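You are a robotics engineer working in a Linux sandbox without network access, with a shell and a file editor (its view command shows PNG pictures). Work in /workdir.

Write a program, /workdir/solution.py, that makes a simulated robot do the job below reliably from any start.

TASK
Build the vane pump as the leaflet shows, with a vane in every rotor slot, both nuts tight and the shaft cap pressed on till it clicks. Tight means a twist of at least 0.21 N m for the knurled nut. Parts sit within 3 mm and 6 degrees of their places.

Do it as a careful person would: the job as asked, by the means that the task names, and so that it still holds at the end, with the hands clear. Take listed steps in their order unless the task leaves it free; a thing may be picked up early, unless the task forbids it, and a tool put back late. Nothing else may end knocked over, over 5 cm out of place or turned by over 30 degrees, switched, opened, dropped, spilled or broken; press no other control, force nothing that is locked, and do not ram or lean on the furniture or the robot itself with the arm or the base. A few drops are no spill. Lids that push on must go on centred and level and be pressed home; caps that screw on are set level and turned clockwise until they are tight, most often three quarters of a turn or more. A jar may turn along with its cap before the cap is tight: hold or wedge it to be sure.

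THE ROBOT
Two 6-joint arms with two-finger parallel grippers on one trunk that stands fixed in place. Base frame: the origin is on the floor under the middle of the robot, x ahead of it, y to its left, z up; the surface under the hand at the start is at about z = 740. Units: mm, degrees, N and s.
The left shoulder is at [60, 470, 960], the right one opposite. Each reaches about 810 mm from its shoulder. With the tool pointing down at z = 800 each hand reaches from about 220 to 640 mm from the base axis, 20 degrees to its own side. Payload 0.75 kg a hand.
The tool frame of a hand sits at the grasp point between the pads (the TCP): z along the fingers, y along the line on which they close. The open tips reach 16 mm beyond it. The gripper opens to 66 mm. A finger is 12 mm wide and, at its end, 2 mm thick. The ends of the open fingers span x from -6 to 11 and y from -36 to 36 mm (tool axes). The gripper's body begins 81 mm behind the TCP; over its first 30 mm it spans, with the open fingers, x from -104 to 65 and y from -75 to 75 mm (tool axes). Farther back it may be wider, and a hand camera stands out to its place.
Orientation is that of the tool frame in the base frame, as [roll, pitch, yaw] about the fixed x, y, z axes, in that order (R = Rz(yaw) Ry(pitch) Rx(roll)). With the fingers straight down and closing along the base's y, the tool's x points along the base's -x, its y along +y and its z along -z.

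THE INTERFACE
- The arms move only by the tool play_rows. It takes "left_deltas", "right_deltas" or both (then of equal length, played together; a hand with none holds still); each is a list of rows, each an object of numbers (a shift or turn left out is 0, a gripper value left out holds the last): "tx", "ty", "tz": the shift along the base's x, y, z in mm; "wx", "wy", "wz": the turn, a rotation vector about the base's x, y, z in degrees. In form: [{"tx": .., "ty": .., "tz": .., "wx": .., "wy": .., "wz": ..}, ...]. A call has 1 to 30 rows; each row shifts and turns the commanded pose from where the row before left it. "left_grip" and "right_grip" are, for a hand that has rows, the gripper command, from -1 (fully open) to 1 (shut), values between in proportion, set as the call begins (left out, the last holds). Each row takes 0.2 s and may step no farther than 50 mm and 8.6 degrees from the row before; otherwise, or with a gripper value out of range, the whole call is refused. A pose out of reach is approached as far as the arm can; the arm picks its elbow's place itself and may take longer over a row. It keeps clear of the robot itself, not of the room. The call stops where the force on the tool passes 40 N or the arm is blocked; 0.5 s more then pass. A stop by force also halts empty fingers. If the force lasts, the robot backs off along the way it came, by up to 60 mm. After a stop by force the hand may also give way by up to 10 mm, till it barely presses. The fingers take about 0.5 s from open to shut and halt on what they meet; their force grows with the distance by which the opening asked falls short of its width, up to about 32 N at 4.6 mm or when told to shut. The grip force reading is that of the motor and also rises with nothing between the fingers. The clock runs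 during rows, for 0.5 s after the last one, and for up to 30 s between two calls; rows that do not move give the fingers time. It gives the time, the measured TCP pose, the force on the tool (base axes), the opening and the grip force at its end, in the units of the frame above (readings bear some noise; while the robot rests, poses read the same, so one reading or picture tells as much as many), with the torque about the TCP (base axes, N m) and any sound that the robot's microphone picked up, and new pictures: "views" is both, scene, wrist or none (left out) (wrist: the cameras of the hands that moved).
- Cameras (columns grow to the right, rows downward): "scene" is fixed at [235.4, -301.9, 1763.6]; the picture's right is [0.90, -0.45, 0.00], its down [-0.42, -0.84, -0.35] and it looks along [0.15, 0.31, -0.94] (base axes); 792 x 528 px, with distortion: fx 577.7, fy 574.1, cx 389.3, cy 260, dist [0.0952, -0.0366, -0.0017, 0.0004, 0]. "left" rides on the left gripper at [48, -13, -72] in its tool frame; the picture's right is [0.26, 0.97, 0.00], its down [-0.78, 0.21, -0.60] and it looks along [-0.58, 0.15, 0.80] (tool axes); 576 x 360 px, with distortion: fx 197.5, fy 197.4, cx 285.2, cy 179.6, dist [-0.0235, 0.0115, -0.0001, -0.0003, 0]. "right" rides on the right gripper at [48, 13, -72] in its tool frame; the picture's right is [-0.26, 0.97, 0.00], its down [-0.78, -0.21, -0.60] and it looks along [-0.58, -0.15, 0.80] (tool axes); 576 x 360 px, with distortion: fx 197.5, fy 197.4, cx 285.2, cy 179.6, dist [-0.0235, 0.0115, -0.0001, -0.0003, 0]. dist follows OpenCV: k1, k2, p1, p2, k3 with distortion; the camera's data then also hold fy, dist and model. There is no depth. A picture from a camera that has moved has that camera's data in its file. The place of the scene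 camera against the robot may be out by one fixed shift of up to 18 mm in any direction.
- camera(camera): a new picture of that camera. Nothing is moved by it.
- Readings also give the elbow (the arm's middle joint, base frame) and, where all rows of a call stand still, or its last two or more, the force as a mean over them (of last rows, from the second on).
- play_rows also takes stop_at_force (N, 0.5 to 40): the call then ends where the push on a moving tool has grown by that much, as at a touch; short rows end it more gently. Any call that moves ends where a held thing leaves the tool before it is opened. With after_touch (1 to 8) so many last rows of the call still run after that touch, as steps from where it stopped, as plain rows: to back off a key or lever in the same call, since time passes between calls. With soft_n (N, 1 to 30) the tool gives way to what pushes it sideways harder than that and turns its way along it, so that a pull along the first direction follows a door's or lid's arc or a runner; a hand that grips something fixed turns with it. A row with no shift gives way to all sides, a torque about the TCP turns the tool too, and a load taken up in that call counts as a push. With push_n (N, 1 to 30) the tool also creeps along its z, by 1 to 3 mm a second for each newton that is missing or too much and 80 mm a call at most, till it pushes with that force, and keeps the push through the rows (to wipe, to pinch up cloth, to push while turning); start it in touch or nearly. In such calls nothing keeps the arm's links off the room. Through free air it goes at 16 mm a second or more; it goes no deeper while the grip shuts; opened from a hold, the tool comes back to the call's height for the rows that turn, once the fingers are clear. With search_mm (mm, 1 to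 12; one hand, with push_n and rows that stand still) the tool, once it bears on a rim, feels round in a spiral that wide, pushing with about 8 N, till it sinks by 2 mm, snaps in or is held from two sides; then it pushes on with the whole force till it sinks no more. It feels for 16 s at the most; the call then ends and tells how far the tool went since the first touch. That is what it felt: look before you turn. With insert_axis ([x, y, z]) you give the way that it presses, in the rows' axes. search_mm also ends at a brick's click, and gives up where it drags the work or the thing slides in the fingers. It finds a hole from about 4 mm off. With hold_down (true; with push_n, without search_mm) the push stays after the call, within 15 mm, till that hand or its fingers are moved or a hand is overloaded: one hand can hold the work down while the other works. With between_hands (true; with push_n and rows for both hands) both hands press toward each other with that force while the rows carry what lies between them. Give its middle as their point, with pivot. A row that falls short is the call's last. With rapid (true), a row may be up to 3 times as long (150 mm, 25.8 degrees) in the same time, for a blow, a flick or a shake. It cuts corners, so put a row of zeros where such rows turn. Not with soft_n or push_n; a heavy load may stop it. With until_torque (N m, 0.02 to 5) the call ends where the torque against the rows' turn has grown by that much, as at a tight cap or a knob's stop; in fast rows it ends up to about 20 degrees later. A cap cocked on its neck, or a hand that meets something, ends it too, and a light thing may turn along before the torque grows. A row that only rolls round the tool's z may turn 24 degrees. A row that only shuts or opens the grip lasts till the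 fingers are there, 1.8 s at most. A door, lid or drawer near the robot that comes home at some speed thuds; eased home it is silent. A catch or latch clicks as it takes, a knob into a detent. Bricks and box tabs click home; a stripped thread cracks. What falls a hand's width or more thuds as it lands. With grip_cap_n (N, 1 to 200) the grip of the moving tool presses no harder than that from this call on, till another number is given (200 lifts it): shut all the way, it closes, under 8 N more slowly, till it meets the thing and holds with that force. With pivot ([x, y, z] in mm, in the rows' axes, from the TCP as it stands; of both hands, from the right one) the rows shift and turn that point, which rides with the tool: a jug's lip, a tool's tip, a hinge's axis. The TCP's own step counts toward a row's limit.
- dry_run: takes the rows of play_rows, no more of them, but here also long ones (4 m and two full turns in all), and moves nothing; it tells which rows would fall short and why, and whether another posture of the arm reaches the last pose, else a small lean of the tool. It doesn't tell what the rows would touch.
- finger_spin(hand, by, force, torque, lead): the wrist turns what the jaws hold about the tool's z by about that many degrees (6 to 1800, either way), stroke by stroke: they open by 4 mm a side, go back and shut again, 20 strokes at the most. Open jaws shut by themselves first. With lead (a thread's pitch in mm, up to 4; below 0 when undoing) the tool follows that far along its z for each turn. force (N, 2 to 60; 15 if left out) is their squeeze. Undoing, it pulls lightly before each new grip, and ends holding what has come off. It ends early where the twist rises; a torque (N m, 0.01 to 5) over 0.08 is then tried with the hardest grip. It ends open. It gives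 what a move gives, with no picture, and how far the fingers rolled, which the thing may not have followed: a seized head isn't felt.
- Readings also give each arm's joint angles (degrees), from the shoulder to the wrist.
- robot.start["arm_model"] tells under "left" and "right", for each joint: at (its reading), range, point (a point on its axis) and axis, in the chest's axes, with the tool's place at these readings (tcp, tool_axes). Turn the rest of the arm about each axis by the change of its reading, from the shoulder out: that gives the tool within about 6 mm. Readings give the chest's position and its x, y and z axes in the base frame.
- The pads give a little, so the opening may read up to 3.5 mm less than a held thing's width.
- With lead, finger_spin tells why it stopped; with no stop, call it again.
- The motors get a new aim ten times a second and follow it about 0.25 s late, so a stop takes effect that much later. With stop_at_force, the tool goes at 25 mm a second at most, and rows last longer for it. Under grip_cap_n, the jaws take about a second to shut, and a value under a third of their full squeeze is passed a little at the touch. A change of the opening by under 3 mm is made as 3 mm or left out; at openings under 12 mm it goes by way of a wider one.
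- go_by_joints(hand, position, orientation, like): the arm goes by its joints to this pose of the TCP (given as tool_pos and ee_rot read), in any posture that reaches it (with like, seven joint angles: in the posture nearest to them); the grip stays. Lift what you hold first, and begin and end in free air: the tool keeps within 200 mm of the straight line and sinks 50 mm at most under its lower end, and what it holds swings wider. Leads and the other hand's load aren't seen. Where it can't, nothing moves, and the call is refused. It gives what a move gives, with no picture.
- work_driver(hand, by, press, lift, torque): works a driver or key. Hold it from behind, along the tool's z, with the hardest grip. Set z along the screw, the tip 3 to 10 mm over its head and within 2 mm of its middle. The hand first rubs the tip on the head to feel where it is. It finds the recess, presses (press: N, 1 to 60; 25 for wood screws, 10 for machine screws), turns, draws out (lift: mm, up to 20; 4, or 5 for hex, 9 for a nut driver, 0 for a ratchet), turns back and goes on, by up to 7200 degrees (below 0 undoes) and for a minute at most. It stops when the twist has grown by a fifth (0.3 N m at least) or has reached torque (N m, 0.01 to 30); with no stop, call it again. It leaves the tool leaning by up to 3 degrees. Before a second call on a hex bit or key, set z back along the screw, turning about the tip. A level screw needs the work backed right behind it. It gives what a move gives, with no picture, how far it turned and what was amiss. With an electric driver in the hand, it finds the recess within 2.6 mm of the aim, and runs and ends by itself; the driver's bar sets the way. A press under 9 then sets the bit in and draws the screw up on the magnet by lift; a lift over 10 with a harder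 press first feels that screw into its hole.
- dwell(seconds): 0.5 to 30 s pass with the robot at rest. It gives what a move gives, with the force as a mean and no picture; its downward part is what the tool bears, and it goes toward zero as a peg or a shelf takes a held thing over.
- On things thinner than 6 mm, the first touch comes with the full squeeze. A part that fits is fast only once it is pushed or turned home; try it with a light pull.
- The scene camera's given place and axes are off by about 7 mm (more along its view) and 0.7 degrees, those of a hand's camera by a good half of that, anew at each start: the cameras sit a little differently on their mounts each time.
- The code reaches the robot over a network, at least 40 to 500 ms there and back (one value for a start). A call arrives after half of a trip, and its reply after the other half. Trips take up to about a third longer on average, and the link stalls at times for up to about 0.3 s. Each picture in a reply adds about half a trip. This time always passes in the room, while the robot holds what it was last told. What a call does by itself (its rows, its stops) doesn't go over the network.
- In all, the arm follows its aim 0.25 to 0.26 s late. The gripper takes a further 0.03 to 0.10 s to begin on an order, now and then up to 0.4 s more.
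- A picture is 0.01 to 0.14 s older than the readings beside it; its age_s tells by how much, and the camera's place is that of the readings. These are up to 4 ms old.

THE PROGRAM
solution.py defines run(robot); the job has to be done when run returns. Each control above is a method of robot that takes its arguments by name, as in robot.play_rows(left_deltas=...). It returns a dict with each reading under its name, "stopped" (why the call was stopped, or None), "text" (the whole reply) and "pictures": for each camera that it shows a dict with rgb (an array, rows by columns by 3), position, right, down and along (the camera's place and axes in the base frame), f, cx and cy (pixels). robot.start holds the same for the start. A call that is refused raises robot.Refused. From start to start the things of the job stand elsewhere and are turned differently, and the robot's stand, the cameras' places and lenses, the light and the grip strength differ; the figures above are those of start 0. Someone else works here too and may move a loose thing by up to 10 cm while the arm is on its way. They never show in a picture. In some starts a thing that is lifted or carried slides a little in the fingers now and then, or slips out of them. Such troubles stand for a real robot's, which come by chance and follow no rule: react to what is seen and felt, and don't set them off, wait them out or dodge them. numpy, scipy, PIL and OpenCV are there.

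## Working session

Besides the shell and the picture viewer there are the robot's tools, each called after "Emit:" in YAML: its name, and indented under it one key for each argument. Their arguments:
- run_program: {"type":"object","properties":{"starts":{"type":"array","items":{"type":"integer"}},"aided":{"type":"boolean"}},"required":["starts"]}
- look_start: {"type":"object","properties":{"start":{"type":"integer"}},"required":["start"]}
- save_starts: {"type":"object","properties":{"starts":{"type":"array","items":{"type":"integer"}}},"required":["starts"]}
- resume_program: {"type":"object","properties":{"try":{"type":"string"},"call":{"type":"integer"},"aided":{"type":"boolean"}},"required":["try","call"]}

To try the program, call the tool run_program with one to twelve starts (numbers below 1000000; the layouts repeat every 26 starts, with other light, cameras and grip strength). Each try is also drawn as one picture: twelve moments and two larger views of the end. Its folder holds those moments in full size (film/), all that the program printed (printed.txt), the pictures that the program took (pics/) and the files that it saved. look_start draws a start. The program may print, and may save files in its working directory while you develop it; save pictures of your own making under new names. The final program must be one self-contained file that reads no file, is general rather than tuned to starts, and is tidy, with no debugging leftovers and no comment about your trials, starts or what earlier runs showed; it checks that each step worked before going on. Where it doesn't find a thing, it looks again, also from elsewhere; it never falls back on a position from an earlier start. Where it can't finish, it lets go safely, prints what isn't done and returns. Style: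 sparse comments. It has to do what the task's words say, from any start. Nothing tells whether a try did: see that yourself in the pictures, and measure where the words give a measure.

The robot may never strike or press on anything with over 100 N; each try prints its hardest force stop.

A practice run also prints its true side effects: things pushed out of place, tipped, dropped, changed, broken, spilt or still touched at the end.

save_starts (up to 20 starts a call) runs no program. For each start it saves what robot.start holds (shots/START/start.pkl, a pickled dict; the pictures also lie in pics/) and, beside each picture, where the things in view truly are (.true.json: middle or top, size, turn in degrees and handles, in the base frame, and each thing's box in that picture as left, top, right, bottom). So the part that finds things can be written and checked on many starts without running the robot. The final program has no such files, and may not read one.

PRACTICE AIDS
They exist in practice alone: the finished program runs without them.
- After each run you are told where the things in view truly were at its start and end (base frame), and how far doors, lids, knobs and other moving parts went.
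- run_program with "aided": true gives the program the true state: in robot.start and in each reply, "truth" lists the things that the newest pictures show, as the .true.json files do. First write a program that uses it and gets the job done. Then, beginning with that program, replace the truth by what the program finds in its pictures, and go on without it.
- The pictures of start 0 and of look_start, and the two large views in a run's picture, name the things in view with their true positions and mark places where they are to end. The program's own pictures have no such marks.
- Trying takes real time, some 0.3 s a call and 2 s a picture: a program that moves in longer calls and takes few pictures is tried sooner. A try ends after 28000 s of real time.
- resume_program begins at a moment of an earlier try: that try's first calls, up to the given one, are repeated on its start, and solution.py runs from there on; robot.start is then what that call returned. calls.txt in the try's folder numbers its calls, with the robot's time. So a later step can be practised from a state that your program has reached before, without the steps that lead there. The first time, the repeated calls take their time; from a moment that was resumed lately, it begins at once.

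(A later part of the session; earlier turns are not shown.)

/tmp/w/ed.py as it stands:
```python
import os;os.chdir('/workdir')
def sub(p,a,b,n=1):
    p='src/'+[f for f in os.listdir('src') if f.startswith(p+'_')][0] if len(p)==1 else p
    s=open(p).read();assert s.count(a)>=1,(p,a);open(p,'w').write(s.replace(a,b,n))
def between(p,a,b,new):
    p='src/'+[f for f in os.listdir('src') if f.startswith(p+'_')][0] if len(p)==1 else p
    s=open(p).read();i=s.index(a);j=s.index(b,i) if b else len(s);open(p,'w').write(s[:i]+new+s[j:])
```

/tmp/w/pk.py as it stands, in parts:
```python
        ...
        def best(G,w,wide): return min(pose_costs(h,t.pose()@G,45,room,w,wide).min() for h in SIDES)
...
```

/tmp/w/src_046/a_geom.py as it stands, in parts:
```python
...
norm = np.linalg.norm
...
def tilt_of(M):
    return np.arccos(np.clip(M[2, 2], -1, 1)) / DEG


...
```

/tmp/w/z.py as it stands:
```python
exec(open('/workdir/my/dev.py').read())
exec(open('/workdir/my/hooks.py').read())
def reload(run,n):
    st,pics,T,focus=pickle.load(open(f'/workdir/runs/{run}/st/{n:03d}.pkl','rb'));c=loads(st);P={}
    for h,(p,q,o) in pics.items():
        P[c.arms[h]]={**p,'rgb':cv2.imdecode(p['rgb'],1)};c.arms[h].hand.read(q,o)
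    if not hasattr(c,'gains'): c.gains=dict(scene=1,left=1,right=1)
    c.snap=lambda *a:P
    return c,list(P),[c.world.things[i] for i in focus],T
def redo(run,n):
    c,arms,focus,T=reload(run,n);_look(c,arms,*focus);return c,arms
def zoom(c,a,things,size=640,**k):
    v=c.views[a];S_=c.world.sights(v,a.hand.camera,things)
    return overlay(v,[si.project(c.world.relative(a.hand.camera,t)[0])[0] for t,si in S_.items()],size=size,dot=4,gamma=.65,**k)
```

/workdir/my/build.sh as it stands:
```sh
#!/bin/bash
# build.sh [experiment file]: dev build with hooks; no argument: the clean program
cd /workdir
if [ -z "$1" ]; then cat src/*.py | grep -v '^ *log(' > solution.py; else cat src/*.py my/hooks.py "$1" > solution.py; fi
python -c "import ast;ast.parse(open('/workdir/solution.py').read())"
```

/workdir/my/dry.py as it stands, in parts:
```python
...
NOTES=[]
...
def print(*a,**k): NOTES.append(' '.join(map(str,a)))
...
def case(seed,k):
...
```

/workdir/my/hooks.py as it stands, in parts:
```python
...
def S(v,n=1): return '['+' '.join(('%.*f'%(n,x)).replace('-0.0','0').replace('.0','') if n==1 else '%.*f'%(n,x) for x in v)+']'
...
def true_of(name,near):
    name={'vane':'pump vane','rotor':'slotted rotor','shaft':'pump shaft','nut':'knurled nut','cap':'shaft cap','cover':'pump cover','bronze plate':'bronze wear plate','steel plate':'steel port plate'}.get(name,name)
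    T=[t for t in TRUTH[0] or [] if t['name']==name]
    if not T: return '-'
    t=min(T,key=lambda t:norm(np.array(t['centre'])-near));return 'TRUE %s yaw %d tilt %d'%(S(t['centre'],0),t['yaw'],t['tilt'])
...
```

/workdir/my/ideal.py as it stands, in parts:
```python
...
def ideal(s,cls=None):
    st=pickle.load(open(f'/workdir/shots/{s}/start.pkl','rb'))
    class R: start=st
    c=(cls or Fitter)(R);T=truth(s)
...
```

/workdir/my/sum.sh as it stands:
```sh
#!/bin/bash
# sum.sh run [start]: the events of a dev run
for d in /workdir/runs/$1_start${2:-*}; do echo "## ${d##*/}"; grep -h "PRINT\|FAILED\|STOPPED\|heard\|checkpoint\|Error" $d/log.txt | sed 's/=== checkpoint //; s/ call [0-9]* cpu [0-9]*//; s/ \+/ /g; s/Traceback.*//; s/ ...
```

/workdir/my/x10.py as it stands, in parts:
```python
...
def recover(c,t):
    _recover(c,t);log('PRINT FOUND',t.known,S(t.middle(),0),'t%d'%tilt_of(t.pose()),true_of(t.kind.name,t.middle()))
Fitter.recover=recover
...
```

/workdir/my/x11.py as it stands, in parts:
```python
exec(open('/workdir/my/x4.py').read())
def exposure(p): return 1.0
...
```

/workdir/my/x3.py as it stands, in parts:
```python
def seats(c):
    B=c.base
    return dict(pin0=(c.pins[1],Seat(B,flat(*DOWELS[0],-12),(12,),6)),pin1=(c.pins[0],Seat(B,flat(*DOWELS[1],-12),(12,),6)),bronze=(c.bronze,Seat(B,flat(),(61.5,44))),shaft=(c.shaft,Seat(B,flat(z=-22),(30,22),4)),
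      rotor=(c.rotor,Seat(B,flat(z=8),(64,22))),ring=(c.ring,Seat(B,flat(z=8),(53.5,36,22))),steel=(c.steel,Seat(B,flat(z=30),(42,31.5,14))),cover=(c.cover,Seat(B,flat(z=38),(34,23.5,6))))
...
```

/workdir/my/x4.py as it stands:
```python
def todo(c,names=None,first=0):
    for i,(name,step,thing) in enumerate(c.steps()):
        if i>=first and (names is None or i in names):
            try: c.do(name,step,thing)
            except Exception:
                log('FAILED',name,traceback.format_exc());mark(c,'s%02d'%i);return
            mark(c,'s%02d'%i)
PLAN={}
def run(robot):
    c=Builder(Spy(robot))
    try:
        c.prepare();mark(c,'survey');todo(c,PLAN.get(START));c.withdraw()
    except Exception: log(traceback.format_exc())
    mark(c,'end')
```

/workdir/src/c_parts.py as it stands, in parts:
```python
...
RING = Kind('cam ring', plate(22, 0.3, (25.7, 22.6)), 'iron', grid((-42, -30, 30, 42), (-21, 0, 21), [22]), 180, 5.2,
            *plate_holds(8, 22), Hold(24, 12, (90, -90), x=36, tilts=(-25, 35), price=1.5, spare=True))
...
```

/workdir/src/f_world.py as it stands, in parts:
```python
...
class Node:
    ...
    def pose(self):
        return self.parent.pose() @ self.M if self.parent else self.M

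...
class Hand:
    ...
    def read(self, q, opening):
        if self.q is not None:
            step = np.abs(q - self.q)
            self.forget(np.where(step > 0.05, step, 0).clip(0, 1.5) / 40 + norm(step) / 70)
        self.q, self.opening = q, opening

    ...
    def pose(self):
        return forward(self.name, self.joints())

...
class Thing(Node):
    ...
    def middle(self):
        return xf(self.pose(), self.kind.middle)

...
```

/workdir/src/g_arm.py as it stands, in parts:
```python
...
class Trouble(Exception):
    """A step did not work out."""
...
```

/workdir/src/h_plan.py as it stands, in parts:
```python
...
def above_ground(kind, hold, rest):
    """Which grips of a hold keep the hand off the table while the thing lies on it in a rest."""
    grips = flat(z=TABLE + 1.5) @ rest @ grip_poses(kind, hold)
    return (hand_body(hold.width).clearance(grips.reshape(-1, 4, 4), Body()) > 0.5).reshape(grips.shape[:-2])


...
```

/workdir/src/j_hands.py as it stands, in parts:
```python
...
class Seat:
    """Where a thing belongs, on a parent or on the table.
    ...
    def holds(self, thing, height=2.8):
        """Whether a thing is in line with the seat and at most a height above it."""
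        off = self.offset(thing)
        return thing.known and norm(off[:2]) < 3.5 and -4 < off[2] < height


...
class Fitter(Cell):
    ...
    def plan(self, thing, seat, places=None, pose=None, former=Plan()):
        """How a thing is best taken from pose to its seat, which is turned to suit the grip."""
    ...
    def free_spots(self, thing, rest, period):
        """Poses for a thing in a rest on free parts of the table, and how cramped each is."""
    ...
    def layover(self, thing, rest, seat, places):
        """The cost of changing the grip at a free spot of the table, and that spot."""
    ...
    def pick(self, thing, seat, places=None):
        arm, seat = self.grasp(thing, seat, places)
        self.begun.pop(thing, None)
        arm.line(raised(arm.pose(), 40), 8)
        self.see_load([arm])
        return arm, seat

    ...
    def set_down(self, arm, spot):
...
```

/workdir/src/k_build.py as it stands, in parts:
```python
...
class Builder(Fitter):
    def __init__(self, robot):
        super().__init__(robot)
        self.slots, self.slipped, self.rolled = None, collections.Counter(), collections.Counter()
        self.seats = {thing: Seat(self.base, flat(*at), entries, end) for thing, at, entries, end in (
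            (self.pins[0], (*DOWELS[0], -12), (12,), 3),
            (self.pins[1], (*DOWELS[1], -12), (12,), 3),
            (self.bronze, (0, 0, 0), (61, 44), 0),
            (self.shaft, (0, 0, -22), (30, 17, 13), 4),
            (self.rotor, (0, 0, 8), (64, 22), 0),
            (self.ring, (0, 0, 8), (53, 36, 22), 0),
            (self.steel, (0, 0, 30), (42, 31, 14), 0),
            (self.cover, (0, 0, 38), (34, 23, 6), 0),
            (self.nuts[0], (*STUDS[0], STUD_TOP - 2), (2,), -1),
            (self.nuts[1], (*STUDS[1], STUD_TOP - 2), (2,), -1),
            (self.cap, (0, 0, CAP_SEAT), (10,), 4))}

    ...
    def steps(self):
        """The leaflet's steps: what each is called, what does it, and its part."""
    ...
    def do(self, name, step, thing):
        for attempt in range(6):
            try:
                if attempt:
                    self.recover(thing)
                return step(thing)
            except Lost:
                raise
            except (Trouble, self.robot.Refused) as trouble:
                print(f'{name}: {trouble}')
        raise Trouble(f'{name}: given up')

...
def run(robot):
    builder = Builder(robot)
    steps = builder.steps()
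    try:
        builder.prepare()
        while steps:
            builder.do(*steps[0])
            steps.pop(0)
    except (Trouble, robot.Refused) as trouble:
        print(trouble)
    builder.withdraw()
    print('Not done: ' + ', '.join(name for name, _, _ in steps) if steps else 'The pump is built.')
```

```bash
cd /workdir; export OMP_NUM_THREADS=1; python - <<'E'
exec(open('/tmp/w/ed.py').read())
import glob
for f in sorted(glob.glob('src/*.py')):
    s=open(f).read().rstrip('\n')+'\n'+('' if 'k_' in f else '\n\n');open(f,'w').write(s)
sub('k',"""        self.slots, self.slipped,""","""        self.mishaps = (Trouble, robot.Refused, ArithmeticError, ValueError)
        self.slots, self.slipped,""")
sub('k',"""            except (Trouble, self.robot.Refused) as trouble:
                print(f'{name}: {trouble}')""","""            except self.mishaps as trouble:
                log(traceback.format_exc()[-1500:]) if not isinstance(trouble, Trouble) else None
                print(f'{name}: {trouble}')""")
sub('k',"except (Trouble, self.robot.Refused) as trouble:","except self.mishaps as trouble:")
sub('k',"except (Trouble, robot.Refused) as trouble:","except builder.mishaps as trouble:")
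E
sed -i 's/    class R: start=st/    class R: start=st;Refused=KeyError/' my/ideal.py
cat > my/x12.py <<'E'
exec(open('/workdir/my/x4.py').read())
FLIP={222:('ring',[3]),223:('ring',[1,2]),224:('cover',[1,2])}
def put_as(c,t,ri):
    spots,cr=c.free_spots(t,t.kind.rests[ri],360);best=(np.inf,None)
    order=np.argsort(cr+norm(spots[:,:2,3]-(390,250*np.sign(t.middle()[1])),axis=1)/300)[:120:2]
    h=RING.holds[-1];keep=h.tilts
    if ri==3: h.tilts=(-40,65)
    try:
        for i in order:
            s=Seat(None,spots[i]);best=min(best,(c.plan(t,s).cost,s),key=lambda b:b[0])
        log('PRINT PUT_AS',ri,'%.1f'%best[0])
        if best[1]: c.set_down(*c.pick(t,best[1]))
    finally: h.tilts=keep
_fp=Builder.fit_part
def fit_part(c,t):
    if START in FLIP and t is getattr(c,FLIP[START][0]):
        for ri in FLIP.pop(START)[1]: put_as(c,t,ri)
        log('PRINT FLIPPED',S(t.middle(),0),true_of(t.kind.name,t.middle()));t.known=False;raise Trouble('flipped')
    _fp(c,t)
Builder.fit_part=fit_part
_recover=Fitter.recover
def recover(c,t):
    _recover(c,t);log('PRINT FOUND',t.known,S(t.middle(),0),'t%d'%tilt_of(t.pose()),true_of(t.kind.name,t.middle()))
Fitter.recover=recover
E
cat > /tmp/w/dry3.py <<'E'
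__name__='x'
exec(open('/workdir/my/dry.py').read())
def log(*a): builtins.print(*a) if str(a[0]).startswith(('PRINT','direct','relay')) else 0
exec(open('/workdir/my/x12.py').read())
for START,k in ((222,5),(223,5),(224,14)):
    c,name,t=case(START%26,k)
    try: c.fit_part(t)
    except Trouble as e: builtins.print(e,tilt_of(t.pose()),t.pose()[2,:3])
for s in (3,7):
    c,name,t=case(s,0);START=0
    c.clicked=True
    for name,step,t in c.steps()[:7]:
        c.do(name,step,t);builtins.print(name,NOTES);NOTES.clear()
E
timeout 500 python /tmp/w/dry3.py; my/build.sh my/x12.py
```

```text
PRINT PUT_AS 3 2.0
PRINT FLIPPED [320 240 769] -
flipped 90.0 [0. 1. 0.]
PRINT PUT_AS 1 1.6
PRINT PUT_AS 2 inf
PRINT FLIPPED [320 240 788] -
flipped 90.0 [-1.  0.  0.]
PRINT PUT_AS 1 0.3
PRINT PUT_AS 2 1.3
PRINT FLIPPED [320 80 749] -
flipped 180.0 [-0.  0. -1.]
direct 0.2 detour inf
fitting dowel pin 1 []
direct 0.0 detour inf
fitting dowel pin 2 []
direct 1.0 detour inf
fitting the bronze plate []
direct 0.1 detour inf
fitting the shaft []
direct 0.3 detour inf
fitting the rotor []
direct 1.5 detour 1.4
fitting the cam ring []
direct 1.6 detour 1.7
fitting vane 1 []
direct 0.2 detour inf
fitting dowel pin 1 []
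direct 0.0 detour inf
fitting dowel pin 2 []
direct 2.6 detour 1.8
fitting the bronze plate []
direct 0.1 detour inf
fitting the shaft []
direct 0.3 detour inf
fitting the rotor []
direct 5.4 detour 1.8
fitting the cam ring []
direct 1.8 detour 2.0
fitting vane 1 []
```

```bash
cd /workdir; export OMP_NUM_THREADS=1; python - <<'E'
exec(open('/tmp/w/ed.py').read())
sub('my/x12.py',"""def put_as(c,t,ri):
""","""def put_as(c,t,ri):
    if ri==1:
        up={(a,h):np.where(above_ground(t.kind,h,t.kind.rests[2]),0,np.inf)[None] for a in c.arms.values() for h in t.kind.holds}
        price,side=c.layover(t,t.kind.rests[1],c.seats[t],up);log('PRINT PUT_AS 1 %.1f'%price)
        if side: return c.set_down(*c.pick(t,side))
""")
E
sed -i '/^for s in (3,7)/,$d' /tmp/w/dry3.py; timeout 500 python /tmp/w/dry3.py; my/build.sh my/x12.py
```

```text
PRINT PUT_AS 3 2.0
PRINT FLIPPED [320 240 769] -
flipped 90.0 [0. 1. 0.]
PRINT PUT_AS 1 1.9
PRINT PUT_AS 2 0.7
PRINT FLIPPED [280 280 751] -
flipped 180.0 [-0.  0. -1.]
PRINT PUT_AS 1 0.6
PRINT PUT_AS 2 0.4
PRINT FLIPPED [280 80 749] -
flipped 180.0 [-0.  0. -1.]
```

Emit:
run_program:
  starts: [222,223,224,225,226,227,228,229,230,231,232,233]
  aided: true

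```text
start 222: the program ran to its end; ended at 2262 s after 1124 calls; force stops 1, the hardest at 40 N; side effects: none; picture: runs/046_start222/film.png
truly, at the start (base frame, mm): bronze wear plate middle [514.0, 236.0, 762.0], turned -86.0 degrees; cam ring middle [492.0, 431.0, 761.0], turned 63.0 degrees; steel port plate middle [618.0, 244.0, 762.0], turned -86.0 degrees; pump cover middle [648.0, 441.0, 760.0], turned -100.0 degrees; dowel pin middle [629.0, -180.0, 778.0], turned -87.0 degrees; dowel pin middle [631.0, -220.0, 778.0], turned -87.0 degrees; pump shaft middle [634.0, -270.0, 791.0], turned -87.0 degrees; slotted rotor middle [632.0, -340.0, 777.0], turned -87.0 degrees; pump vane middle [547.0, -185.0, 770.0], turned 3.0 degrees; pump vane middle [549.0, -221.0, 770.0], turned 3.0 degrees; pump vane middle [551.0, -256.0, 770.0], turned 3.0 degrees; pump vane middle [553.0, -292.0, 770.0], turned 3.0 degrees; pump vane middle [555.0, -328.0, 770.0], turned 3.0 degrees; pump vane middle [557.0, -364.0, 770.0], turned 3.0 degrees; knurled nut middle [417.0, 53.0, 751.0], turned 59.0 degrees; knurled nut middle [469.0, -274.0, 751.0], turned -148.0 degrees
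truly, at the end (base frame, mm): bronze wear plate middle [530.0, 0.0, 806.0], turned -90.0 degrees; cam ring middle [530.0, 0.0, 821.0], turned -90.0 degrees; steel port plate middle [530.0, 0.0, 836.0], turned -90.0 degrees; pump cover middle [530.0, 0.0, 849.0], turned 90.0 degrees; knurled nut middle [517.0, 35.0, 865.0], turned 78.0 degrees; knurled nut middle [543.0, -35.0, 865.0], turned -79.0 degrees; shaft cap middle [530.0, 1.0, 873.0], turned 49.0 degrees; ribbed board middle [561.0, 305.0, 749.0], turned -86.0 degrees; pump parts holder middle [594.0, -272.0, 753.0], turned -87.0 degrees

start 223: the program ran to its end; ended at 2351 s after 1210 calls; force stops 0; side effects: none; picture: runs/046_start223/film.png
truly, at the start (base frame, mm): bronze wear plate middle [466.0, 176.0, 762.0], turned -80.0 degrees; cam ring middle [395.0, 53.0, 758.0], turned 107.0 degrees; steel port plate middle [569.0, 194.0, 762.0], turned -80.0 degrees; dowel pin middle [485.0, -149.0, 778.0], turned -100.0 degrees; dowel pin middle [478.0, -188.0, 778.0], turned -100.0 degrees; pump shaft middle [469.0, -237.0, 791.0], turned -100.0 degrees; slotted rotor middle [451.0, -305.0, 777.0], turned -100.0 degrees; pump vane middle [405.0, -134.0, 770.0], turned -10.0 degrees; pump vane middle [398.0, -170.0, 770.0], turned -10.0 degrees; pump vane middle [392.0, -205.0, 770.0], turned -10.0 degrees; pump vane middle [385.0, -240.0, 770.0], turned -10.0 degrees; pump vane middle [379.0, -276.0, 770.0], turned -10.0 degrees; pump vane middle [373.0, -311.0, 770.0], turned -10.0 degrees; knurled nut middle [602.0, -116.0, 751.0], turned 136.0 degrees; knurled nut middle [508.0, -405.0, 751.0], turned 170.0 degrees; shaft cap middle [662.0, -71.0, 748.0],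 turned 95.0 degrees
truly, at the end (base frame, mm): bronze wear plate middle [480.0, 0.0, 806.0], turned -90.0 degrees; cam ring middle [480.0, 0.0, 821.0], turned -90.0 degrees; steel port plate middle [480.0, 0.0, 836.0], turned -90.0 degrees; pump cover middle [480.0, 0.0, 849.0], turned 90.0 degrees; pump shaft middle [480.0, 0.0, 827.0], turned -89.0 degrees; knurled nut middle [467.0, 35.0, 865.0], turned 142.0 degrees; knurled nut middle [493.0, -35.0, 865.0], turned -125.0 degrees; shaft cap middle [480.0, 0.0, 872.0], turned 64.0 degrees; pump parts holder middle [430.0, -230.0, 753.0], turned -100.0 degrees; ribbed board middle [506.0, 249.0, 749.0], turned -80.0 degrees

start 224: the program ran to its end; ended at 2202 s after 1046 calls; force stops 0; side effects: none; picture: runs/046_start224/film.png
truly, at the start (base frame, mm): bronze wear plate middle [420.0, 255.0, 762.0], turned -75.0 degrees; cam ring middle [312.0, 280.0, 756.0], turned 171.0 degrees; steel port plate middle [521.0, 283.0, 762.0], turned -75.0 degrees; pump cover middle [533.0, 433.0, 763.0], turned -157.0 degrees; dowel pin middle [475.0, -62.0, 778.0], turned -86.0 degrees; dowel pin middle [478.0, -102.0, 778.0], turned -86.0 degrees; pump shaft middle [481.0, -151.0, 791.0], turned -86.0 degrees; slotted rotor middle [481.0, -222.0, 777.0], turned -86.0 degrees; pump vane middle [393.0, -68.0, 770.0], turned 4.0 degrees; pump vane middle [396.0, -104.0, 770.0], turned 4.0 degrees; pump vane middle [398.0, -140.0, 770.0], turned 4.0 degrees; pump vane middle [401.0, -175.0, 770.0], turned 4.0 degrees; pump vane middle [404.0, -211.0, 770.0], turned 4.0 degrees; pump vane middle [406.0, -247.0, 770.0], turned 4.0 degrees; knurled nut middle [557.0, -247.0, 751.0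], turned 166.0 degrees; knurled nut middle [619.0, -300.0, 751.0], turned 12.0 degrees
truly, at the end (base frame, mm): bronze wear plate middle [480.0, 50.0, 806.0], turned -90.0 degrees; cam ring middle [480.0, 50.0, 821.0], turned 90.0 degrees; steel port plate middle [480.0, 50.0, 836.0], turned -91.0 degrees; pump cover middle [480.0, 50.0, 849.0], turned 89.0 degrees; dowel pin middle [493.0, 85.0, 818.0], turned -102.0 degrees; knurled nut middle [493.0, 15.0, 865.0], turned 150.0 degrees; knurled nut middle [467.0, 85.0, 865.0], turned 66.0 degrees; shaft cap middle [480.0, 50.0, 872.0], turned -104.0 degrees; ribbed board middle [453.0, 332.0, 749.0], turned -75.0 degrees; pump parts holder middle [441.0, -154.0, 753.0], turned -86.0 degrees

start 225: the program ran to its end; ended at 2288 s after 1168 calls; force stops 0; side effects: none; picture: runs/046_start225/film.png
truly, at the start (base frame, mm): bronze wear plate middle [415.0, 189.0, 762.0], turned -84.0 degrees; cam ring middle [430.0, 48.0, 757.0], turned -46.0 degrees; steel port plate middle [519.0, 201.0, 762.0], turned -84.0 degrees; pump cover middle [504.0, 377.0, 763.0], turned -31.0 degrees; dowel pin middle [678.0, -151.0, 778.0], turned -116.0 degrees; dowel pin middle [661.0, -187.0, 778.0], turned -116.0 degrees; pump shaft middle [639.0, -232.0, 791.0], turned -116.0 degrees; slotted rotor middle [603.0, -292.0, 777.0], turned -116.0 degrees; pump vane middle [605.0, -115.0, 770.0], turned -26.0 degrees; pump vane middle [589.0, -148.0, 770.0], turned -26.0 degrees; pump vane middle [573.0, -180.0, 770.0], turned -26.0 degrees; pump vane middle [557.0, -212.0, 770.0], turned -26.0 degrees; pump vane middle [542.0, -245.0, 770.0], turned -26.0 degrees; pump vane middle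 [526.0, -277.0, 770.0], turned -26.0 degrees; knurled nut middle [368.0, -180.0, 751.0], turned 18.0 degrees; knurled nut middle [312.0, -314.0, 751.0], turned 110.0 degrees
truly, at the end (base frame, mm): bronze wear plate middle [530.0, 0.0, 806.0], turned -90.0 degrees; cam ring middle [530.0, 0.0, 821.0], turned -90.0 degrees; steel port plate middle [530.0, 0.0, 836.0], turned -91.0 degrees; pump cover middle [530.0, 0.0, 849.0], turned 89.0 degrees; pump shaft middle [530.0, 0.0, 827.0], turned -90.0 degrees; knurled nut middle [517.0, 35.0, 865.0], turned -61.0 degrees; knurled nut middle [543.0, -35.0, 865.0], turned 161.0 degrees; shaft cap middle [530.0, 0.0, 872.0], turned -45.0 degrees; ribbed board middle [460.0, 260.0, 749.0], turned -84.0 degrees; pump parts holder middle [603.0, -215.0, 753.0], turned -116.0 degrees

start 226: the program ran to its end; ended at 2466 s after 1175 calls; force stops 0; side effects: none; picture: runs/046_start226/film.png
truly, at the start (base frame, mm): bronze wear plate middle [325.0, 133.0, 762.0], turned -99.0 degrees; cam ring middle [310.0, 348.0, 757.0], turned -120.0 degrees; steel port plate middle [427.0, 116.0, 762.0], turned -99.0 degrees; pump cover middle [447.0, 289.0, 764.0], turned -144.0 degrees; dowel pin middle [534.0, -162.0, 778.0], turned -69.0 degrees; dowel pin middle [548.0, -200.0, 778.0], turned -69.0 degrees; pump shaft middle [566.0, -246.0, 791.0], turned -69.0 degrees; slotted rotor middle [586.0, -314.0, 777.0], turned -69.0 degrees; pump vane middle [457.0, -192.0, 770.0], turned 21.0 degrees; pump vane middle [470.0, -226.0, 770.0], turned 21.0 degrees; pump vane middle [483.0, -259.0, 770.0], turned 21.0 degrees; pump vane middle [496.0, -293.0, 770.0], turned 21.0 degrees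; pump vane middle [509.0, -326.0, 770.0], turned 21.0 degrees; pump vane middle [522.0, -360.0, 770.0], turned 21.0 degrees; knurled nut middle [345.0, -49.0, 751.0], turned 97.0 degrees; knurled nut middle [407.0, -457.0, 751.0], turned -166.0 degrees
truly, at the end (base frame, mm): bronze wear plate middle [480.0, -50.0, 806.0], turned -90.0 degrees; cam ring middle [480.0, -50.0, 821.0], turned 90.0 degrees; steel port plate middle [480.0, -50.0, 836.0], turned -90.0 degrees; pump cover middle [480.0, -50.0, 849.0], turned 89.0 degrees; knurled nut middle [493.0, -85.0, 865.0], turned 103.0 degrees; knurled nut middle [467.0, -15.0, 865.0], turned -177.0 degrees; shaft cap middle [480.0, -50.0, 872.0], turned -23.0 degrees; ribbed board middle [388.0, 188.0, 749.0], turned -99.0 degrees; pump parts holder middle [529.0, -261.0, 753.0], turned -69.0 degrees

start 227: the program ran to its end; ended at 2233 s after 1185 calls; force stops 0; side effects: none; picture: runs/046_start227/film.png
truly, at the start (base frame, mm): bronze wear plate middle [466.0, 197.0, 762.0], turned -94.0 degrees; cam ring middle [556.0, 36.0, 759.0], turned 165.0 degrees; steel port plate middle [570.0, 190.0, 762.0], turned -94.0 degrees; pump cover middle [631.0, 339.0, 764.0], turned -53.0 degrees; dowel pin middle [603.0, -165.0, 778.0], turned -77.0 degrees; dowel pin middle [612.0, -204.0, 778.0], turned -77.0 degrees; pump shaft middle [623.0, -252.0, 791.0], turned -77.0 degrees; slotted rotor middle [633.0, -322.0, 777.0], turned -77.0 degrees; pump vane middle [523.0, -183.0, 770.0], turned 13.0 degrees; pump vane middle [531.0, -218.0, 770.0], turned 13.0 degrees; pump vane middle [539.0, -253.0, 770.0], turned 13.0 degrees; pump vane middle [547.0, -288.0, 770.0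], turned 13.0 degrees; pump vane middle [555.0, -323.0, 770.0], turned 13.0 degrees; pump vane middle [563.0, -358.0, 770.0], turned 13.0 degrees; knurled nut middle [273.0, -17.0, 751.0], turned 19.0 degrees; knurled nut middle [355.0, -340.0, 751.0], turned -79.0 degrees
truly, at the end (base frame, mm): bronze wear plate middle [480.0, -50.0, 806.0], turned -90.0 degrees; cam ring middle [480.0, -50.0, 821.0], turned 90.0 degrees; steel port plate middle [480.0, -50.0, 836.0], turned -90.0 degrees; pump cover middle [480.0, -50.0, 849.0], turned -91.0 degrees; pump shaft middle [480.0, -50.0, 827.0], turned -29.0 degrees; knurled nut middle [467.0, -15.0, 865.0], turned -15.0 degrees; knurled nut middle [493.0, -85.0, 865.0], turned 22.0 degrees; shaft cap middle [480.0, -50.0, 872.0], turned 75.0 degrees; ribbed board middle [523.0, 259.0, 749.0], turned -94.0 degrees; pump parts holder middle [584.0, -261.0, 753.0], turned -77.0 degrees

start 228: the program ran to its end; ended at 2107 s after 984 calls; force stops 0; side effects: none; picture: runs/046_start228/film.png
truly, at the start (base frame, mm): bronze wear plate middle [418.0, 72.0, 762.0], turned -81.0 degrees; cam ring middle [313.0, 227.0, 760.0], turned -11.0 degrees; steel port plate middle [521.0, 89.0, 762.0], turned -81.0 degrees; pump cover middle [504.0, 295.0, 757.0], turned -25.0 degrees; dowel pin middle [564.0, -238.0, 778.0], turned -84.0 degrees; dowel pin middle [568.0, -278.0, 778.0], turned -84.0 degrees; pump shaft middle [573.0, -328.0, 791.0], turned -84.0 degrees; slotted rotor middle [574.0, -398.0, 777.0], turned -84.0 degrees; pump vane middle [482.0, -247.0, 770.0], turned 6.0 degrees; pump vane middle [486.0, -282.0, 770.0], turned 6.0 degrees; pump vane middle [489.0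, -318.0, 770.0], turned 6.0 degrees; pump vane middle [493.0, -354.0, 770.0], turned 6.0 degrees; pump vane middle [497.0, -390.0, 770.0], turned 6.0 degrees; pump vane middle [500.0, -426.0, 770.0], turned 6.0 degrees; knurled nut middle [636.0, -152.0, 751.0], turned -146.0 degrees; knurled nut middle [399.0, -48.0, 751.0], turned -10.0 degrees
truly, at the end (base frame, mm): bronze wear plate middle [480.0, -100.0, 806.0], turned -90.0 degrees; cam ring middle [480.0, -100.0, 821.0], turned 90.0 degrees; steel port plate middle [480.0, -100.0, 836.0], turned -90.0 degrees; pump cover middle [480.0, -100.0, 849.0], turned -90.0 degrees; knurled nut middle [493.0, -135.0, 865.0], turned -97.0 degrees; knurled nut middle [467.0, -65.0, 865.0], turned 52.0 degrees; shaft cap middle [480.0, -100.0, 872.0], turned 90.0 degrees; pump parts holder middle [533.0, -332.0, 753.0], turned -84.0 degrees; ribbed board middle [459.0, 144.0, 749.0], turned -81.0 degrees

start 229: the program ran to its end; ended at 2358 s after 1125 calls; force stops 0; side effects: none; picture: runs/046_start229/film.png
truly, at the start (base frame, mm): bronze wear plate middle [413.0, 186.0, 762.0], turned -89.0 degrees; cam ring middle [483.0, 55.0, 758.0], turned -167.0 degrees; steel port plate middle [517.0, 187.0, 762.0], turned -89.0 degrees; pump cover middle [584.0, 329.0, 758.0], turned 96.0 degrees; dowel pin middle [613.0, -194.0, 778.0], turned -96.0 degrees; dowel pin middle [609.0, -234.0, 778.0], turned -96.0 degrees; pump shaft middle [604.0, -283.0, 791.0], turned -96.0 degrees; slotted rotor middle [591.0, -352.0, 777.0], turned -96.0 degrees; pump vane middle [532.0, -186.0, 770.0], turned -6.0 degrees; pump vane middle [528.0, -221.0, 770.0], turned -6.0 degrees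; pump vane middle [525.0, -257.0, 770.0], turned -6.0 degrees; pump vane middle [521.0, -293.0, 770.0], turned -6.0 degrees; pump vane middle [517.0, -329.0, 770.0], turned -6.0 degrees; pump vane middle [514.0, -365.0, 770.0], turned -6.0 degrees; knurled nut middle [629.0, -121.0, 751.0], turned -155.0 degrees; knurled nut middle [395.0, -285.0, 751.0], turned -73.0 degrees
truly, at the end (base frame, mm): bronze wear plate middle [530.0, -50.0, 806.0], turned -90.0 degrees; cam ring middle [530.0, -50.0, 821.0], turned 90.0 degrees; steel port plate middle [530.0, -50.0, 836.0], turned -90.0 degrees; pump cover middle [530.0, -50.0, 849.0], turned 90.0 degrees; pump shaft middle [530.0, -50.0, 827.0], turned -91.0 degrees; knurled nut middle [517.0, -15.0, 865.0], turned -160.0 degrees; knurled nut middle [543.0, -85.0, 865.0], turned -32.0 degrees; shaft cap middle [530.0, -50.0, 872.0], turned 110.0 degrees; ribbed board middle [464.0, 252.0, 749.0], turned -89.0 degrees; pump parts holder middle [565.0, -279.0, 753.0], turned -96.0 degrees

start 230: the program ran to its end; ended at 1966 s after 1007 calls; force stops 0; side effects: none; picture: runs/046_start230/film.png
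truly, at the start (base frame, mm): bronze wear plate middle [510.0, 268.0, 762.0], turned -79.0 degrees; steel port plate middle [612.0, 288.0, 762.0], turned -79.0 degrees; pump cover middle [654.0, 396.0, 762.0], turned -169.0 degrees; dowel pin middle [551.0, -121.0, 778.0], turned -103.0 degrees; dowel pin middle [542.0, -160.0, 778.0], turned -103.0 degrees; pump shaft middle [531.0, -209.0, 791.0], turned -103.0 degrees; slotted rotor middle [510.0, -276.0, 777.0], turned -103.0 degrees; pump vane middle [471.0, -103.0, 770.0], turned -13.0 degrees; pump vane middle [463.0, -138.0, 770.0], turned -13.0 degrees; pump vane middle [455.0, -173.0, 770.0], turned -13.0 degrees; pump vane middle [447.0, -209.0, 770.0], turned -13.0 degrees; pump vane middle [439.0, -244.0, 770.0], turned -13.0 degrees; pump vane middle [431.0, -279.0, 770.0], turned -13.0 degrees; knurled nut middle [375.0, 13.0, 751.0], turned -58.0 degrees; knurled nut middle [374.0, 87.0, 751.0], turned 138.0 degrees; shaft cap middle [295.0, -61.0, 748.0], turned 98.0 degrees
truly, at the end (base frame, mm): bronze wear plate middle [480.0, 100.0, 806.0], turned -90.0 degrees; cam ring middle [480.0, 100.0, 821.0], turned 90.0 degrees; steel port plate middle [480.0, 100.0, 836.0], turned -91.0 degrees; pump cover middle [480.0, 100.0, 849.0], turned 90.0 degrees; dowel pin middle [467.0, 65.0, 818.0], turned -56.0 degrees; knurled nut middle [467.0, 135.0, 865.0], turned 11.0 degrees; knurled nut middle [493.0, 65.0, 865.0], turned 157.0 degrees; shaft cap middle [480.0, 100.0, 872.0], turned 138.0 degrees; ribbed board middle [549.0, 342.0, 749.0], turned -79.0 degrees; pump parts holder middle [492.0, -201.0, 753.0], turned -102.0 degrees

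start 231: the program ran to its end; ended at 2118 s after 1020 calls; force stops 0; side effects: none; picture: runs/046_start231/film.png
truly, at the start (base frame, mm): bronze wear plate middle [516.0, 231.0, 762.0], turned -88.0 degrees; cam ring middle [497.0, 427.0, 761.0], turned -78.0 degrees; steel port plate middle [619.0, 235.0, 762.0], turned -88.0 degrees; pump cover middle [342.0, 180.0, 749.0], turned 13.0 degrees; dowel pin middle [448.0, -132.0, 778.0], turned -80.0 degrees; dowel pin middle [455.0, -172.0, 778.0], turned -80.0 degrees; pump shaft middle [463.0, -221.0, 791.0], turned -80.0 degrees; slotted rotor middle [470.0, -291.0, 777.0], turned -80.0 degrees; pump vane middle [367.0, -146.0, 770.0], turned 10.0 degrees; pump vane middle [373.0, -182.0, 770.0], turned 10.0 degrees; pump vane middle [380.0, -217.0, 770.0], turned 10.0 degrees; pump vane middle [386.0, -253.0, 770.0], turned 10.0 degrees; pump vane middle [392.0, -288.0, 770.0], turned 10.0 degrees; pump vane middle [398.0, -324.0, 770.0], turned 10.0 degrees; knurled nut middle [615.0, -4.0, 751.0], turned -49.0 degrees; knurled nut middle [606.0, -98.0, 751.0], turned 114.0 degrees
truly, at the end (base frame, mm): bronze wear plate middle [480.0, 0.0, 806.0], turned -90.0 degrees; cam ring middle [480.0, 0.0, 821.0], turned 90.0 degrees; steel port plate middle [480.0, 0.0, 836.0], turned -90.0 degrees; pump cover middle [480.0, 0.0, 849.0], turned -91.0 degrees; knurled nut middle [467.0, 35.0, 865.0], turned -91.0 degrees; knurled nut middle [493.0, -35.0, 865.0], turned 126.0 degrees; shaft cap middle [480.0, 0.0, 872.0], turned 139.0 degrees; pump parts holder middle [424.0, -228.0, 753.0], turned -80.0 degrees; ribbed board middle [565.0, 298.0, 749.0], turned -88.0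 degrees

start 232: the program ran to its end; ended at 690 s after 383 calls; force stops 0; side effects: none; picture: runs/046_start232/film.png
truly, at the start (base frame, mm): bronze wear plate middle [432.0, 226.0, 762.0], turned -116.0 degrees; cam ring middle [413.0, 359.0, 761.0], turned -25.0 degrees; steel port plate middle [525.0, 180.0, 762.0], turned -116.0 degrees; pump cover middle [600.0, 330.0, 765.0], turned 65.0 degrees; dowel pin middle [570.0, -213.0, 778.0], turned -99.0 degrees; dowel pin middle [564.0, -253.0, 778.0], turned -99.0 degrees; pump shaft middle [556.0, -302.0, 791.0], turned -99.0 degrees; slotted rotor middle [539.0, -370.0, 777.0], turned -99.0 degrees; pump vane middle [489.0, -200.0, 770.0], turned -9.0 degrees; pump vane middle [483.0, -236.0, 770.0], turned -9.0 degrees; pump vane middle [478.0, -271.0, 770.0], turned -9.0 degrees; pump vane middle [472.0, -307.0, 770.0], turned -9.0 degrees; pump vane middle [466.0, -342.0, 770.0], turned -9.0 degrees; pump vane middle [460.0, -378.0, 770.0], turned -9.0 degrees; knurled nut middle [397.0, -67.0, 751.0], turned 179.0 degrees; knurled nut middle [652.0, -348.0, 751.0], turned 150.0 degrees
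truly, at the end (base frame, mm): bronze wear plate middle [480.0, 0.0, 806.0], turned -90.0 degrees; cam ring middle [480.0, 0.0, 821.0], turned 90.0 degrees; steel port plate middle [525.0, 180.0, 762.0], turned -116.0 degrees; pump cover middle [600.0, 330.0, 765.0], turned 65.0 degrees; dowel pin middle [493.0, 35.0, 818.0], turned -78.0 degrees; dowel pin middle [467.0, -35.0, 818.0], turned -79.0 degrees; pump shaft middle [480.0, 0.0, 827.0], turned -90.0 degrees; slotted rotor middle [480.0, 0.0, 821.0], turned 30.0 degrees; pump vane middle [497.0, 1.0, 834.0], turned 31.0 degrees; pump vane middle [483.0, -236.0, 770.0], turned -9.0 degrees; pump vane middle [477.0, -271.0, 770.0], turned -9.0 degrees; pump vane middle [472.0, -307.0, 770.0], turned -9.0 degrees; pump vane middle [466.0, -342.0, 770.0], turned -9.0 degrees; pump vane middle [460.0, -378.0, 770.0], turned -9.0 degrees; knurled nut middle [397.0, -67.0, 751.0], turned 179.0 degrees; knurled nut middle [652.0, -348.0, 751.0], turned 150.0 degrees

start 233: the program ran to its end; ended at 2097 s after 1018 calls; force stops 0; side effects: none; picture: runs/046_start233/film.png
truly, at the start (base frame, mm): bronze wear plate middle [492.0, 170.0, 762.0], turned -71.0 degrees; cam ring middle [402.0, 179.0, 756.0], turned -65.0 degrees; steel port plate middle [590.0, 204.0, 762.0], turned -71.0 degrees; pump cover middle [567.0, 424.0, 755.0], turned -141.0 degrees; dowel pin middle [573.0, -254.0, 778.0], turned -85.0 degrees; dowel pin middle [577.0, -294.0, 778.0], turned -85.0 degrees; pump shaft middle [581.0, -344.0, 791.0], turned -85.0 degrees; slotted rotor middle [580.0, -414.0, 777.0], turned -85.0 degrees; pump vane middle [492.0, -261.0, 770.0], turned 5.0 degrees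; pump vane middle [495.0, -296.0, 770.0], turned 5.0 degrees; pump vane middle [497.0, -332.0, 770.0], turned 5.0 degrees; pump vane middle [500.0, -368.0, 770.0], turned 5.0 degrees; pump vane middle [503.0, -404.0, 770.0], turned 5.0 degrees; pump vane middle [506.0, -440.0, 770.0], turned 5.0 degrees; knurled nut middle [274.0, -266.0, 751.0], turned 18.0 degrees; knurled nut middle [301.0, -390.0, 751.0], turned -153.0 degrees
truly, at the end (base frame, mm): bronze wear plate middle [480.0, -50.0, 806.0], turned -90.0 degrees; cam ring middle [480.0, -50.0, 821.0], turned -90.0 degrees; steel port plate middle [480.0, -50.0, 836.0], turned -90.0 degrees; pump cover middle [480.0, -50.0, 849.0], turned 90.0 degrees; knurled nut middle [467.0, -15.0, 865.0], turned -57.0 degrees; knurled nut middle [493.0, -85.0, 865.0], turned 3.0 degrees; shaft cap middle [480.0, -50.0, 872.0], turned -92.0 degrees; pump parts holder middle [541.0, -347.0, 753.0], turned -85.0 degrees; ribbed board middle [519.0, 248.0, 749.0], turned -71.0 degrees
```

```bash
cd /workdir; my/sum.sh 046 | sed 's/[0-9]* s[0-9][0-9];//g' | cut -c1-900
```

```text
## 046_start222
 59 survey;444 PRINT PUT_AS 3 inf;444 PRINT FLIPPED [0 0 11] TRUE [492 431 761] yaw 63 tilt 12;444 PRINT fitting the cam ring: flipped;476 PRINT FOUND True [488 426 760] t9 TRUE [492 431 761] yaw 63 tilt 12;2130 STOP(left hand): the force on the tool passed its limit at 40 N ;2131 ! fingers have rolled off the nut;2139 PRINT FOUND True [515 36 865] t1 TRUE [517 35 865] yaw 79 tilt 0;2245 heard: snap;2262 end;
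## 046_start223
 65 survey;276 ! shaft is not where it was;285 PRINT FOUND True [467 -233 791] t0 TRUE [469 -237 791] yaw -100 tilt 0;415 PRINT PUT_AS 1 1.9;470 PRINT PUT_AS 2 0.8;518 PRINT FLIPPED [280 199 751] TRUE [284 200 751] yaw -40 tilt 180;518 PRINT fitting the cam ring: flipped;536 PRINT FOUND True [279 199 751] t179 TRUE [284 200 751] yaw -40 tilt 180;2333 heard: snap;2350 end;
## 046_start224
 50 survey;268 STOP(left hand): the held thing left the tool;269 ! bronze plate has slipped from the fingers;280 PRINT FOUND True [483 62 806] t0 TRUE [480 50 806] yaw -90 tilt 0;1121 PRINT PUT_AS 1 1.1;1169 PRINT PUT_AS 2 0.4;1224 PRINT FLIPPED [281 13 749] TRUE [279 12 749] yaw -82 tilt 180;1224 PRINT fitting the cover: flipped;1247 PRINT FOUND True [285 17 749] t179 TRUE [279 12 749] yaw -82 tilt 180;1423 ! nut is not where it was;1431 PRINT FOUND True [545 -311 752] t1 TRUE [538 -323 751] yaw 177 tilt 0;2184 heard: snap;2202 end;
## 046_start225
 47 survey;1767 ! nut does not go in;1813 PRINT FOUND True [329 4 751] t0 TRUE [335 7 751] yaw -63 tilt 0;2269 heard: snap;2287 end;
## 046_start226
 55 survey;387 ! rotor is not where it was;395 PRINT FOUND True [559 -297 777] t0 TRUE [558 -303 777] yaw -68 tilt 0;1956 ! nut does not go in;1998 PRINT FOUND True [327 -200 751] t0 TRUE [326 -200 751] yaw -123 tilt 0;2446 heard: snap;2465 end;
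## 046_start227
 60 survey;2088 ! cap does not go in;2097 !re is nowhere to leave the cap;2153 PRINT FOUND True [255 -14 748] t0 TRUE [248 -12 748] yaw 29 tilt 0;2216 heard: snap;2232 end;
## 046_start228
 50 survey;339 ! rotor is not where it was;350 PRINT FOUND True [552 -363 777] t0 TRUE [559 -364 777] yaw -83 tilt 0;2090 heard: snap;2107 end;
## 046_start229
 47 survey;2339 heard: snap;2358 end;
## 046_start230
 49 survey;1948 heard: snap;1965 end;
## 046_start231
 103 survey;1213 STOP(left hand): the held thing left the tool;1214 ! left hand was stopped on its way;1233 PRINT FOUND True [352 173 749] t0 TRUE [353 171 749] yaw 2 tilt 0;2100 heard: snap;2117 end;
## 046_start232
 45 survey;622 ! vane is not on its seat;634 PRINT FOUND True [497 1 825] t1 TRUE [497 1 834] yaw 31 tilt 89;634 PRINT fitting vane 1: no hand can take the vane to its place;645 PRINT FOUND True [497 1 825] t1 TRUE [497 1 834] yaw 31 tilt 89;645 PRINT fitting vane 1: no hand can take the vane to its place;656 PRINT FOUND True [497 1 825] t0 TRUE [497 1 834] yaw 31 tilt 89;656 PRINT fitting vane 1: no hand can take the vane to its place;667 PRINT FOUND True [496 1 825] t1 TRUE [497 1 834] yaw 31 tilt 89;667 PRINT fitting vane 1: no hand can take the vane to its place;678 PRINT FOUND True [497 1 825] t0 TRUE [497 1 834] yaw 31 tilt 89;678 PRINT fitting vane 1: no hand can take the vane to its place;678 FAILED fitting vane 1 ;690 end;
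## 046_start233
 49 survey;600 ! right hand finds no clear way;639 PRINT FOUND True [321 123 751] t0 TRUE [323 126 751] yaw 60 tilt 0;2081 heard: snap;2097 end;
```

```bash
cd /workdir; cat my/lg.sh; my/lg.sh runs/046_start232 555 636 | cut -c1-200
```

```text
#!/bin/bash
# lg.sh rundir t0 t1 [grep -v pattern]
awk -v a=$2 -v b=$3 '$1+0>=a && $1+0<=b' /workdir/runs/$1/log.txt | grep -v "${4:-^$}" | cut -c1-${W:-150} | sed 's/  */ /g'awk: fatal: cannot open file `/workdir/runs/runs/046_start232/log.txt' for reading: No such file or directory
```

```bash
cd /workdir; W=190 my/lg.sh 046_start232 555 636
```

```text
 557.8 mv l 19 [311 -127 820] miss [-1.9 0.5 -2.4] 0.4 Fz 2
 558.7 look 119 l[4.4 -0.7 5.2] vane:0.89/26
 560.7 mv l 5 [323 -151 786] miss [0.9 1.2 -0.1] 0.2 Fz 2
 561.6 look 120 l[0 0 1.9] vane:0.90/34
 563.0 mv l 2 [323 -152 783] miss [1.9 -0.2 0.7] 0.2 Fz 3
 564.0 mv l 1 [323 -152 783] miss [0.1 -0.5 -0.2] 0.2 Fz 2
 565.3 mv l 2 c [323 -152 774] miss [0.3 0.1 0.4] 0.3 Fz 3
 566.1 look 121 l[0.2 0 0.8] vane:0.88/36
 567.4 mv l 1 c [323 -152 773] miss [0 0.6 -0.2] 0.3 Fz 2
 569.0 grip l 0 -> 10.5 [-0.1 -0.8 -0.2]
 569.9 look 122 l[0 0 0] vane:0.82/27 held [15.2 0.5 29] t0.5 inB [150.7 -156.4 -62.6 111.2]
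 572.3 mv l 6 [323 -152 813] miss [-0.1 0.3 -2.5] 0.4 Fz -5
 573.1 look 123 l[0.7 -0.1 0.6] vane:0.87/27 held [15 0.6 29.2] t1.3 inB [152.3 -155.1 -21.4 111.1]
 583.1 mv l 38 [507 11 892] miss [-0.7 -0.3 0.7] 0.4 Fz 1
 584.8 look 124 l[1.6 0.9 1.6] body:0.73/117 rotor:0.80/93 vane:0.85/26 held [14.9 0.7 29.5] t14.4 inB [-10.1 16.9 54.2 119.3]
 589.6 mv r 15 [491 -72 910] miss [0.2 -1.4 -3] 0.5 Fz 2
 591.3 look 125 l[0.1 0.1 -0.2] r[-1.2 1.2 2.2] body:0.68/181 rotor:0.76/163 vane:0.75/39 held [15.3 0.6 28.6] t14.4 inB [-10.9 16.4 53.7 119.6]
 592.8 mv l 2 [504 8 874] miss [1.4 1.2 0.2] 0.3 Fz 3
 593.6 look 126 l[0.1 -0.2 0.1] r[-0.1 0.2 0.1] body:0.67/183 rotor:0.73/115 vane:0.76/41 held [15.4 0.6 28.4] t13.8 inB [-9.8 16.5 40.9 119.8]
 595.3 mv l 3 [503 7 867] miss [1 1.4 -1.4] 0.2 Fz 2
 596.1 look 127 l[0 0 0] r[0.1 0 0] body:0.62/197 rotor:0.83/21 vane:0.75/42 held [15.4 0.6 28.5] t14.0 inB [-8.9 14.5 32.1 119.6]
 597.4 mv l 1 [503 7 866] miss [0.5 0.9 -0.8] 0.4 Fz 2
 598.2 mv l 1 [503 7 866] miss [0.4 1 -0.7] 0.3 Fz 1
 599.1 look 128 l[0 0 -0.1] r[-0.1 0 0.1] body:0.63/196 rotor:0.00/0 vane:0.73/42 held [15.3 0.6 28.5] t13.9 inB [-8.9 14.2 31.6 119.7]
 600.3 mv l 1 [503 7 866] miss [0.3 0.8 -0.8] 0.3 Fz 1
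 601.2 mv l 1 [503 7 865] miss [0.3 0.8 -0.8] 0.3 Fz 2
 602.1 look 129 l[-0.1 0 0.2] r[0 0 0] body:0.61/200 rotor:0.00/0 vane:0.74/37 held [13.8 0.6 33.1] t14.0 inB [-5.2 15.1 28.3 120]
 603.5 mv l 1 [502 10 869] miss [0.4 0.5 -2.3] 0.3 Fz -1
 604.5 mv l 1 [502 10 869] miss [0.6 -0.7 1.9] 0.1 Fz 1
 605.3 look 130 l[0.2 0.3 0.1] r[0 0 0] body:0.65/184 rotor:0.00/0 vane:0.70/42 held [13.7 1 33.3] t13.7 inB [-6.8 15.2 34.8 119.9]
 608.0 mv l 7 c [503 9 867] miss [-1.8 0.2 -1.7] 0.8 Fz 1
 608.9 look 131 l[0.1 0 0.2] r[0 0 -0.1] body:0.62/196 rotor:0.00/0 vane:0.72/32 held [13.7 0.9 33.5] t14.7 inB [-7.5 12.8 28.3 119.3]
 608.9 off [-1 0.2 20.4 0.4 0.4 0.1]
 611.5 mv l 7 c [502 9 861] miss [0.4 -1.2 3.8] 0.5 Fz 5
 612.4 look 132 l[0.2 -0.1 0] r[0 0 0] body:0.62/192 rotor:0.00/0 vane:0.74/26 held [14.2 0.8 33] t14.7 inB [-6.7 14 27.7 119.4]
 612.4 off [-0.3 -1.1 19.8 0.8 0.4 0.3]
 614.9 grip l 16.1 -> 16.5 [0.8 -0.6 0.6]
 616.8 mv l 5 [504 7 897] miss [-0.4 -0.1 -1.3] 0.4 Fz -4
 617.6 look 133 l[0.5 0.2 -0.2] r[0 0 0] body:0.71/172 vane:0.00/0
 617.6 seated [0 0 0 0 0 0] 0.00 TRUE [497 1 834] yaw 31 tilt 89
 617.6 flush left [1 1 1 1 1 1 1 1 1 1 1] [1 1 1 1 0 1 0 1 0 0 0]
 619.7 mv l 2 [502 33 915] miss [0.6 1 0.3] 0.2 Fz -2
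 620.6 look 134 l[0.6 0.3 0.3] body:0.74/128
 620.6 flush left [1 1 1 1 1 1 1 1 1 1 1] [1 1 1 1 0 1 0 1 0 0 0]
 621.7 mv l 1 [502 33 915] miss [0.4 1 0.6] 0.3 Fz -2
 622.6 look 135 l[-0.1 -0.2 -0.1] body:0.76/128
 622.6 flush left [1 1 1 1 1 1 1 1 1 1 1] [1 1 1 1 0 1 0 1 0 0 0]
 622.6 PRINT fitting vane 1: the vane is not on its seat
 625.1 grip l 24.5 -> 24.5 [0.5 0.3 -0.3]
 627.2 grip r 30.4 -> 30.4 [0 0 0.1]
 628.3 mv l 1 [501 37 919] miss [-0.5 -1.5 1.1] 0.1 Fz -1
 629.1 look 136 l[0.2 0.1 0] body:0.75/125 rotor:0.00/0
 629.1 in [0.40 0.65 0.55 0.48 0.55 0.56]
 629.1 flush left [1 1 1 1 1 1 1 1 1 1 1] [1 1 1 1 0 1 0 1 0 0 0]
 632.7 mv l 12 [468 21 919] miss [-1.2 -0.9 0.5] 0.2 Fz -0
 633.6 look 137 l[1.9 1 2.3] body:0.69/148 rotor:0.00/0
 633.6 in [0.40 0.56 0.51 0.38 0.36 0.36]
 633.6 flush left [1 1 1 1 1 1 1 1 1 1 1] [1 1 1 1 0 1 0 1 1 0 0]
 634.7 look 138 l[0 0.1 0] body:0.70/147 vane:0.58/9
 634.7 PRINT FOUND True [497 1 825] t1 TRUE [497 1 834] yaw 31 tilt 89
 634.7 direct inf detour inf
 634.7 PRINT fitting vane 1: no hand can take the vane to its place
```

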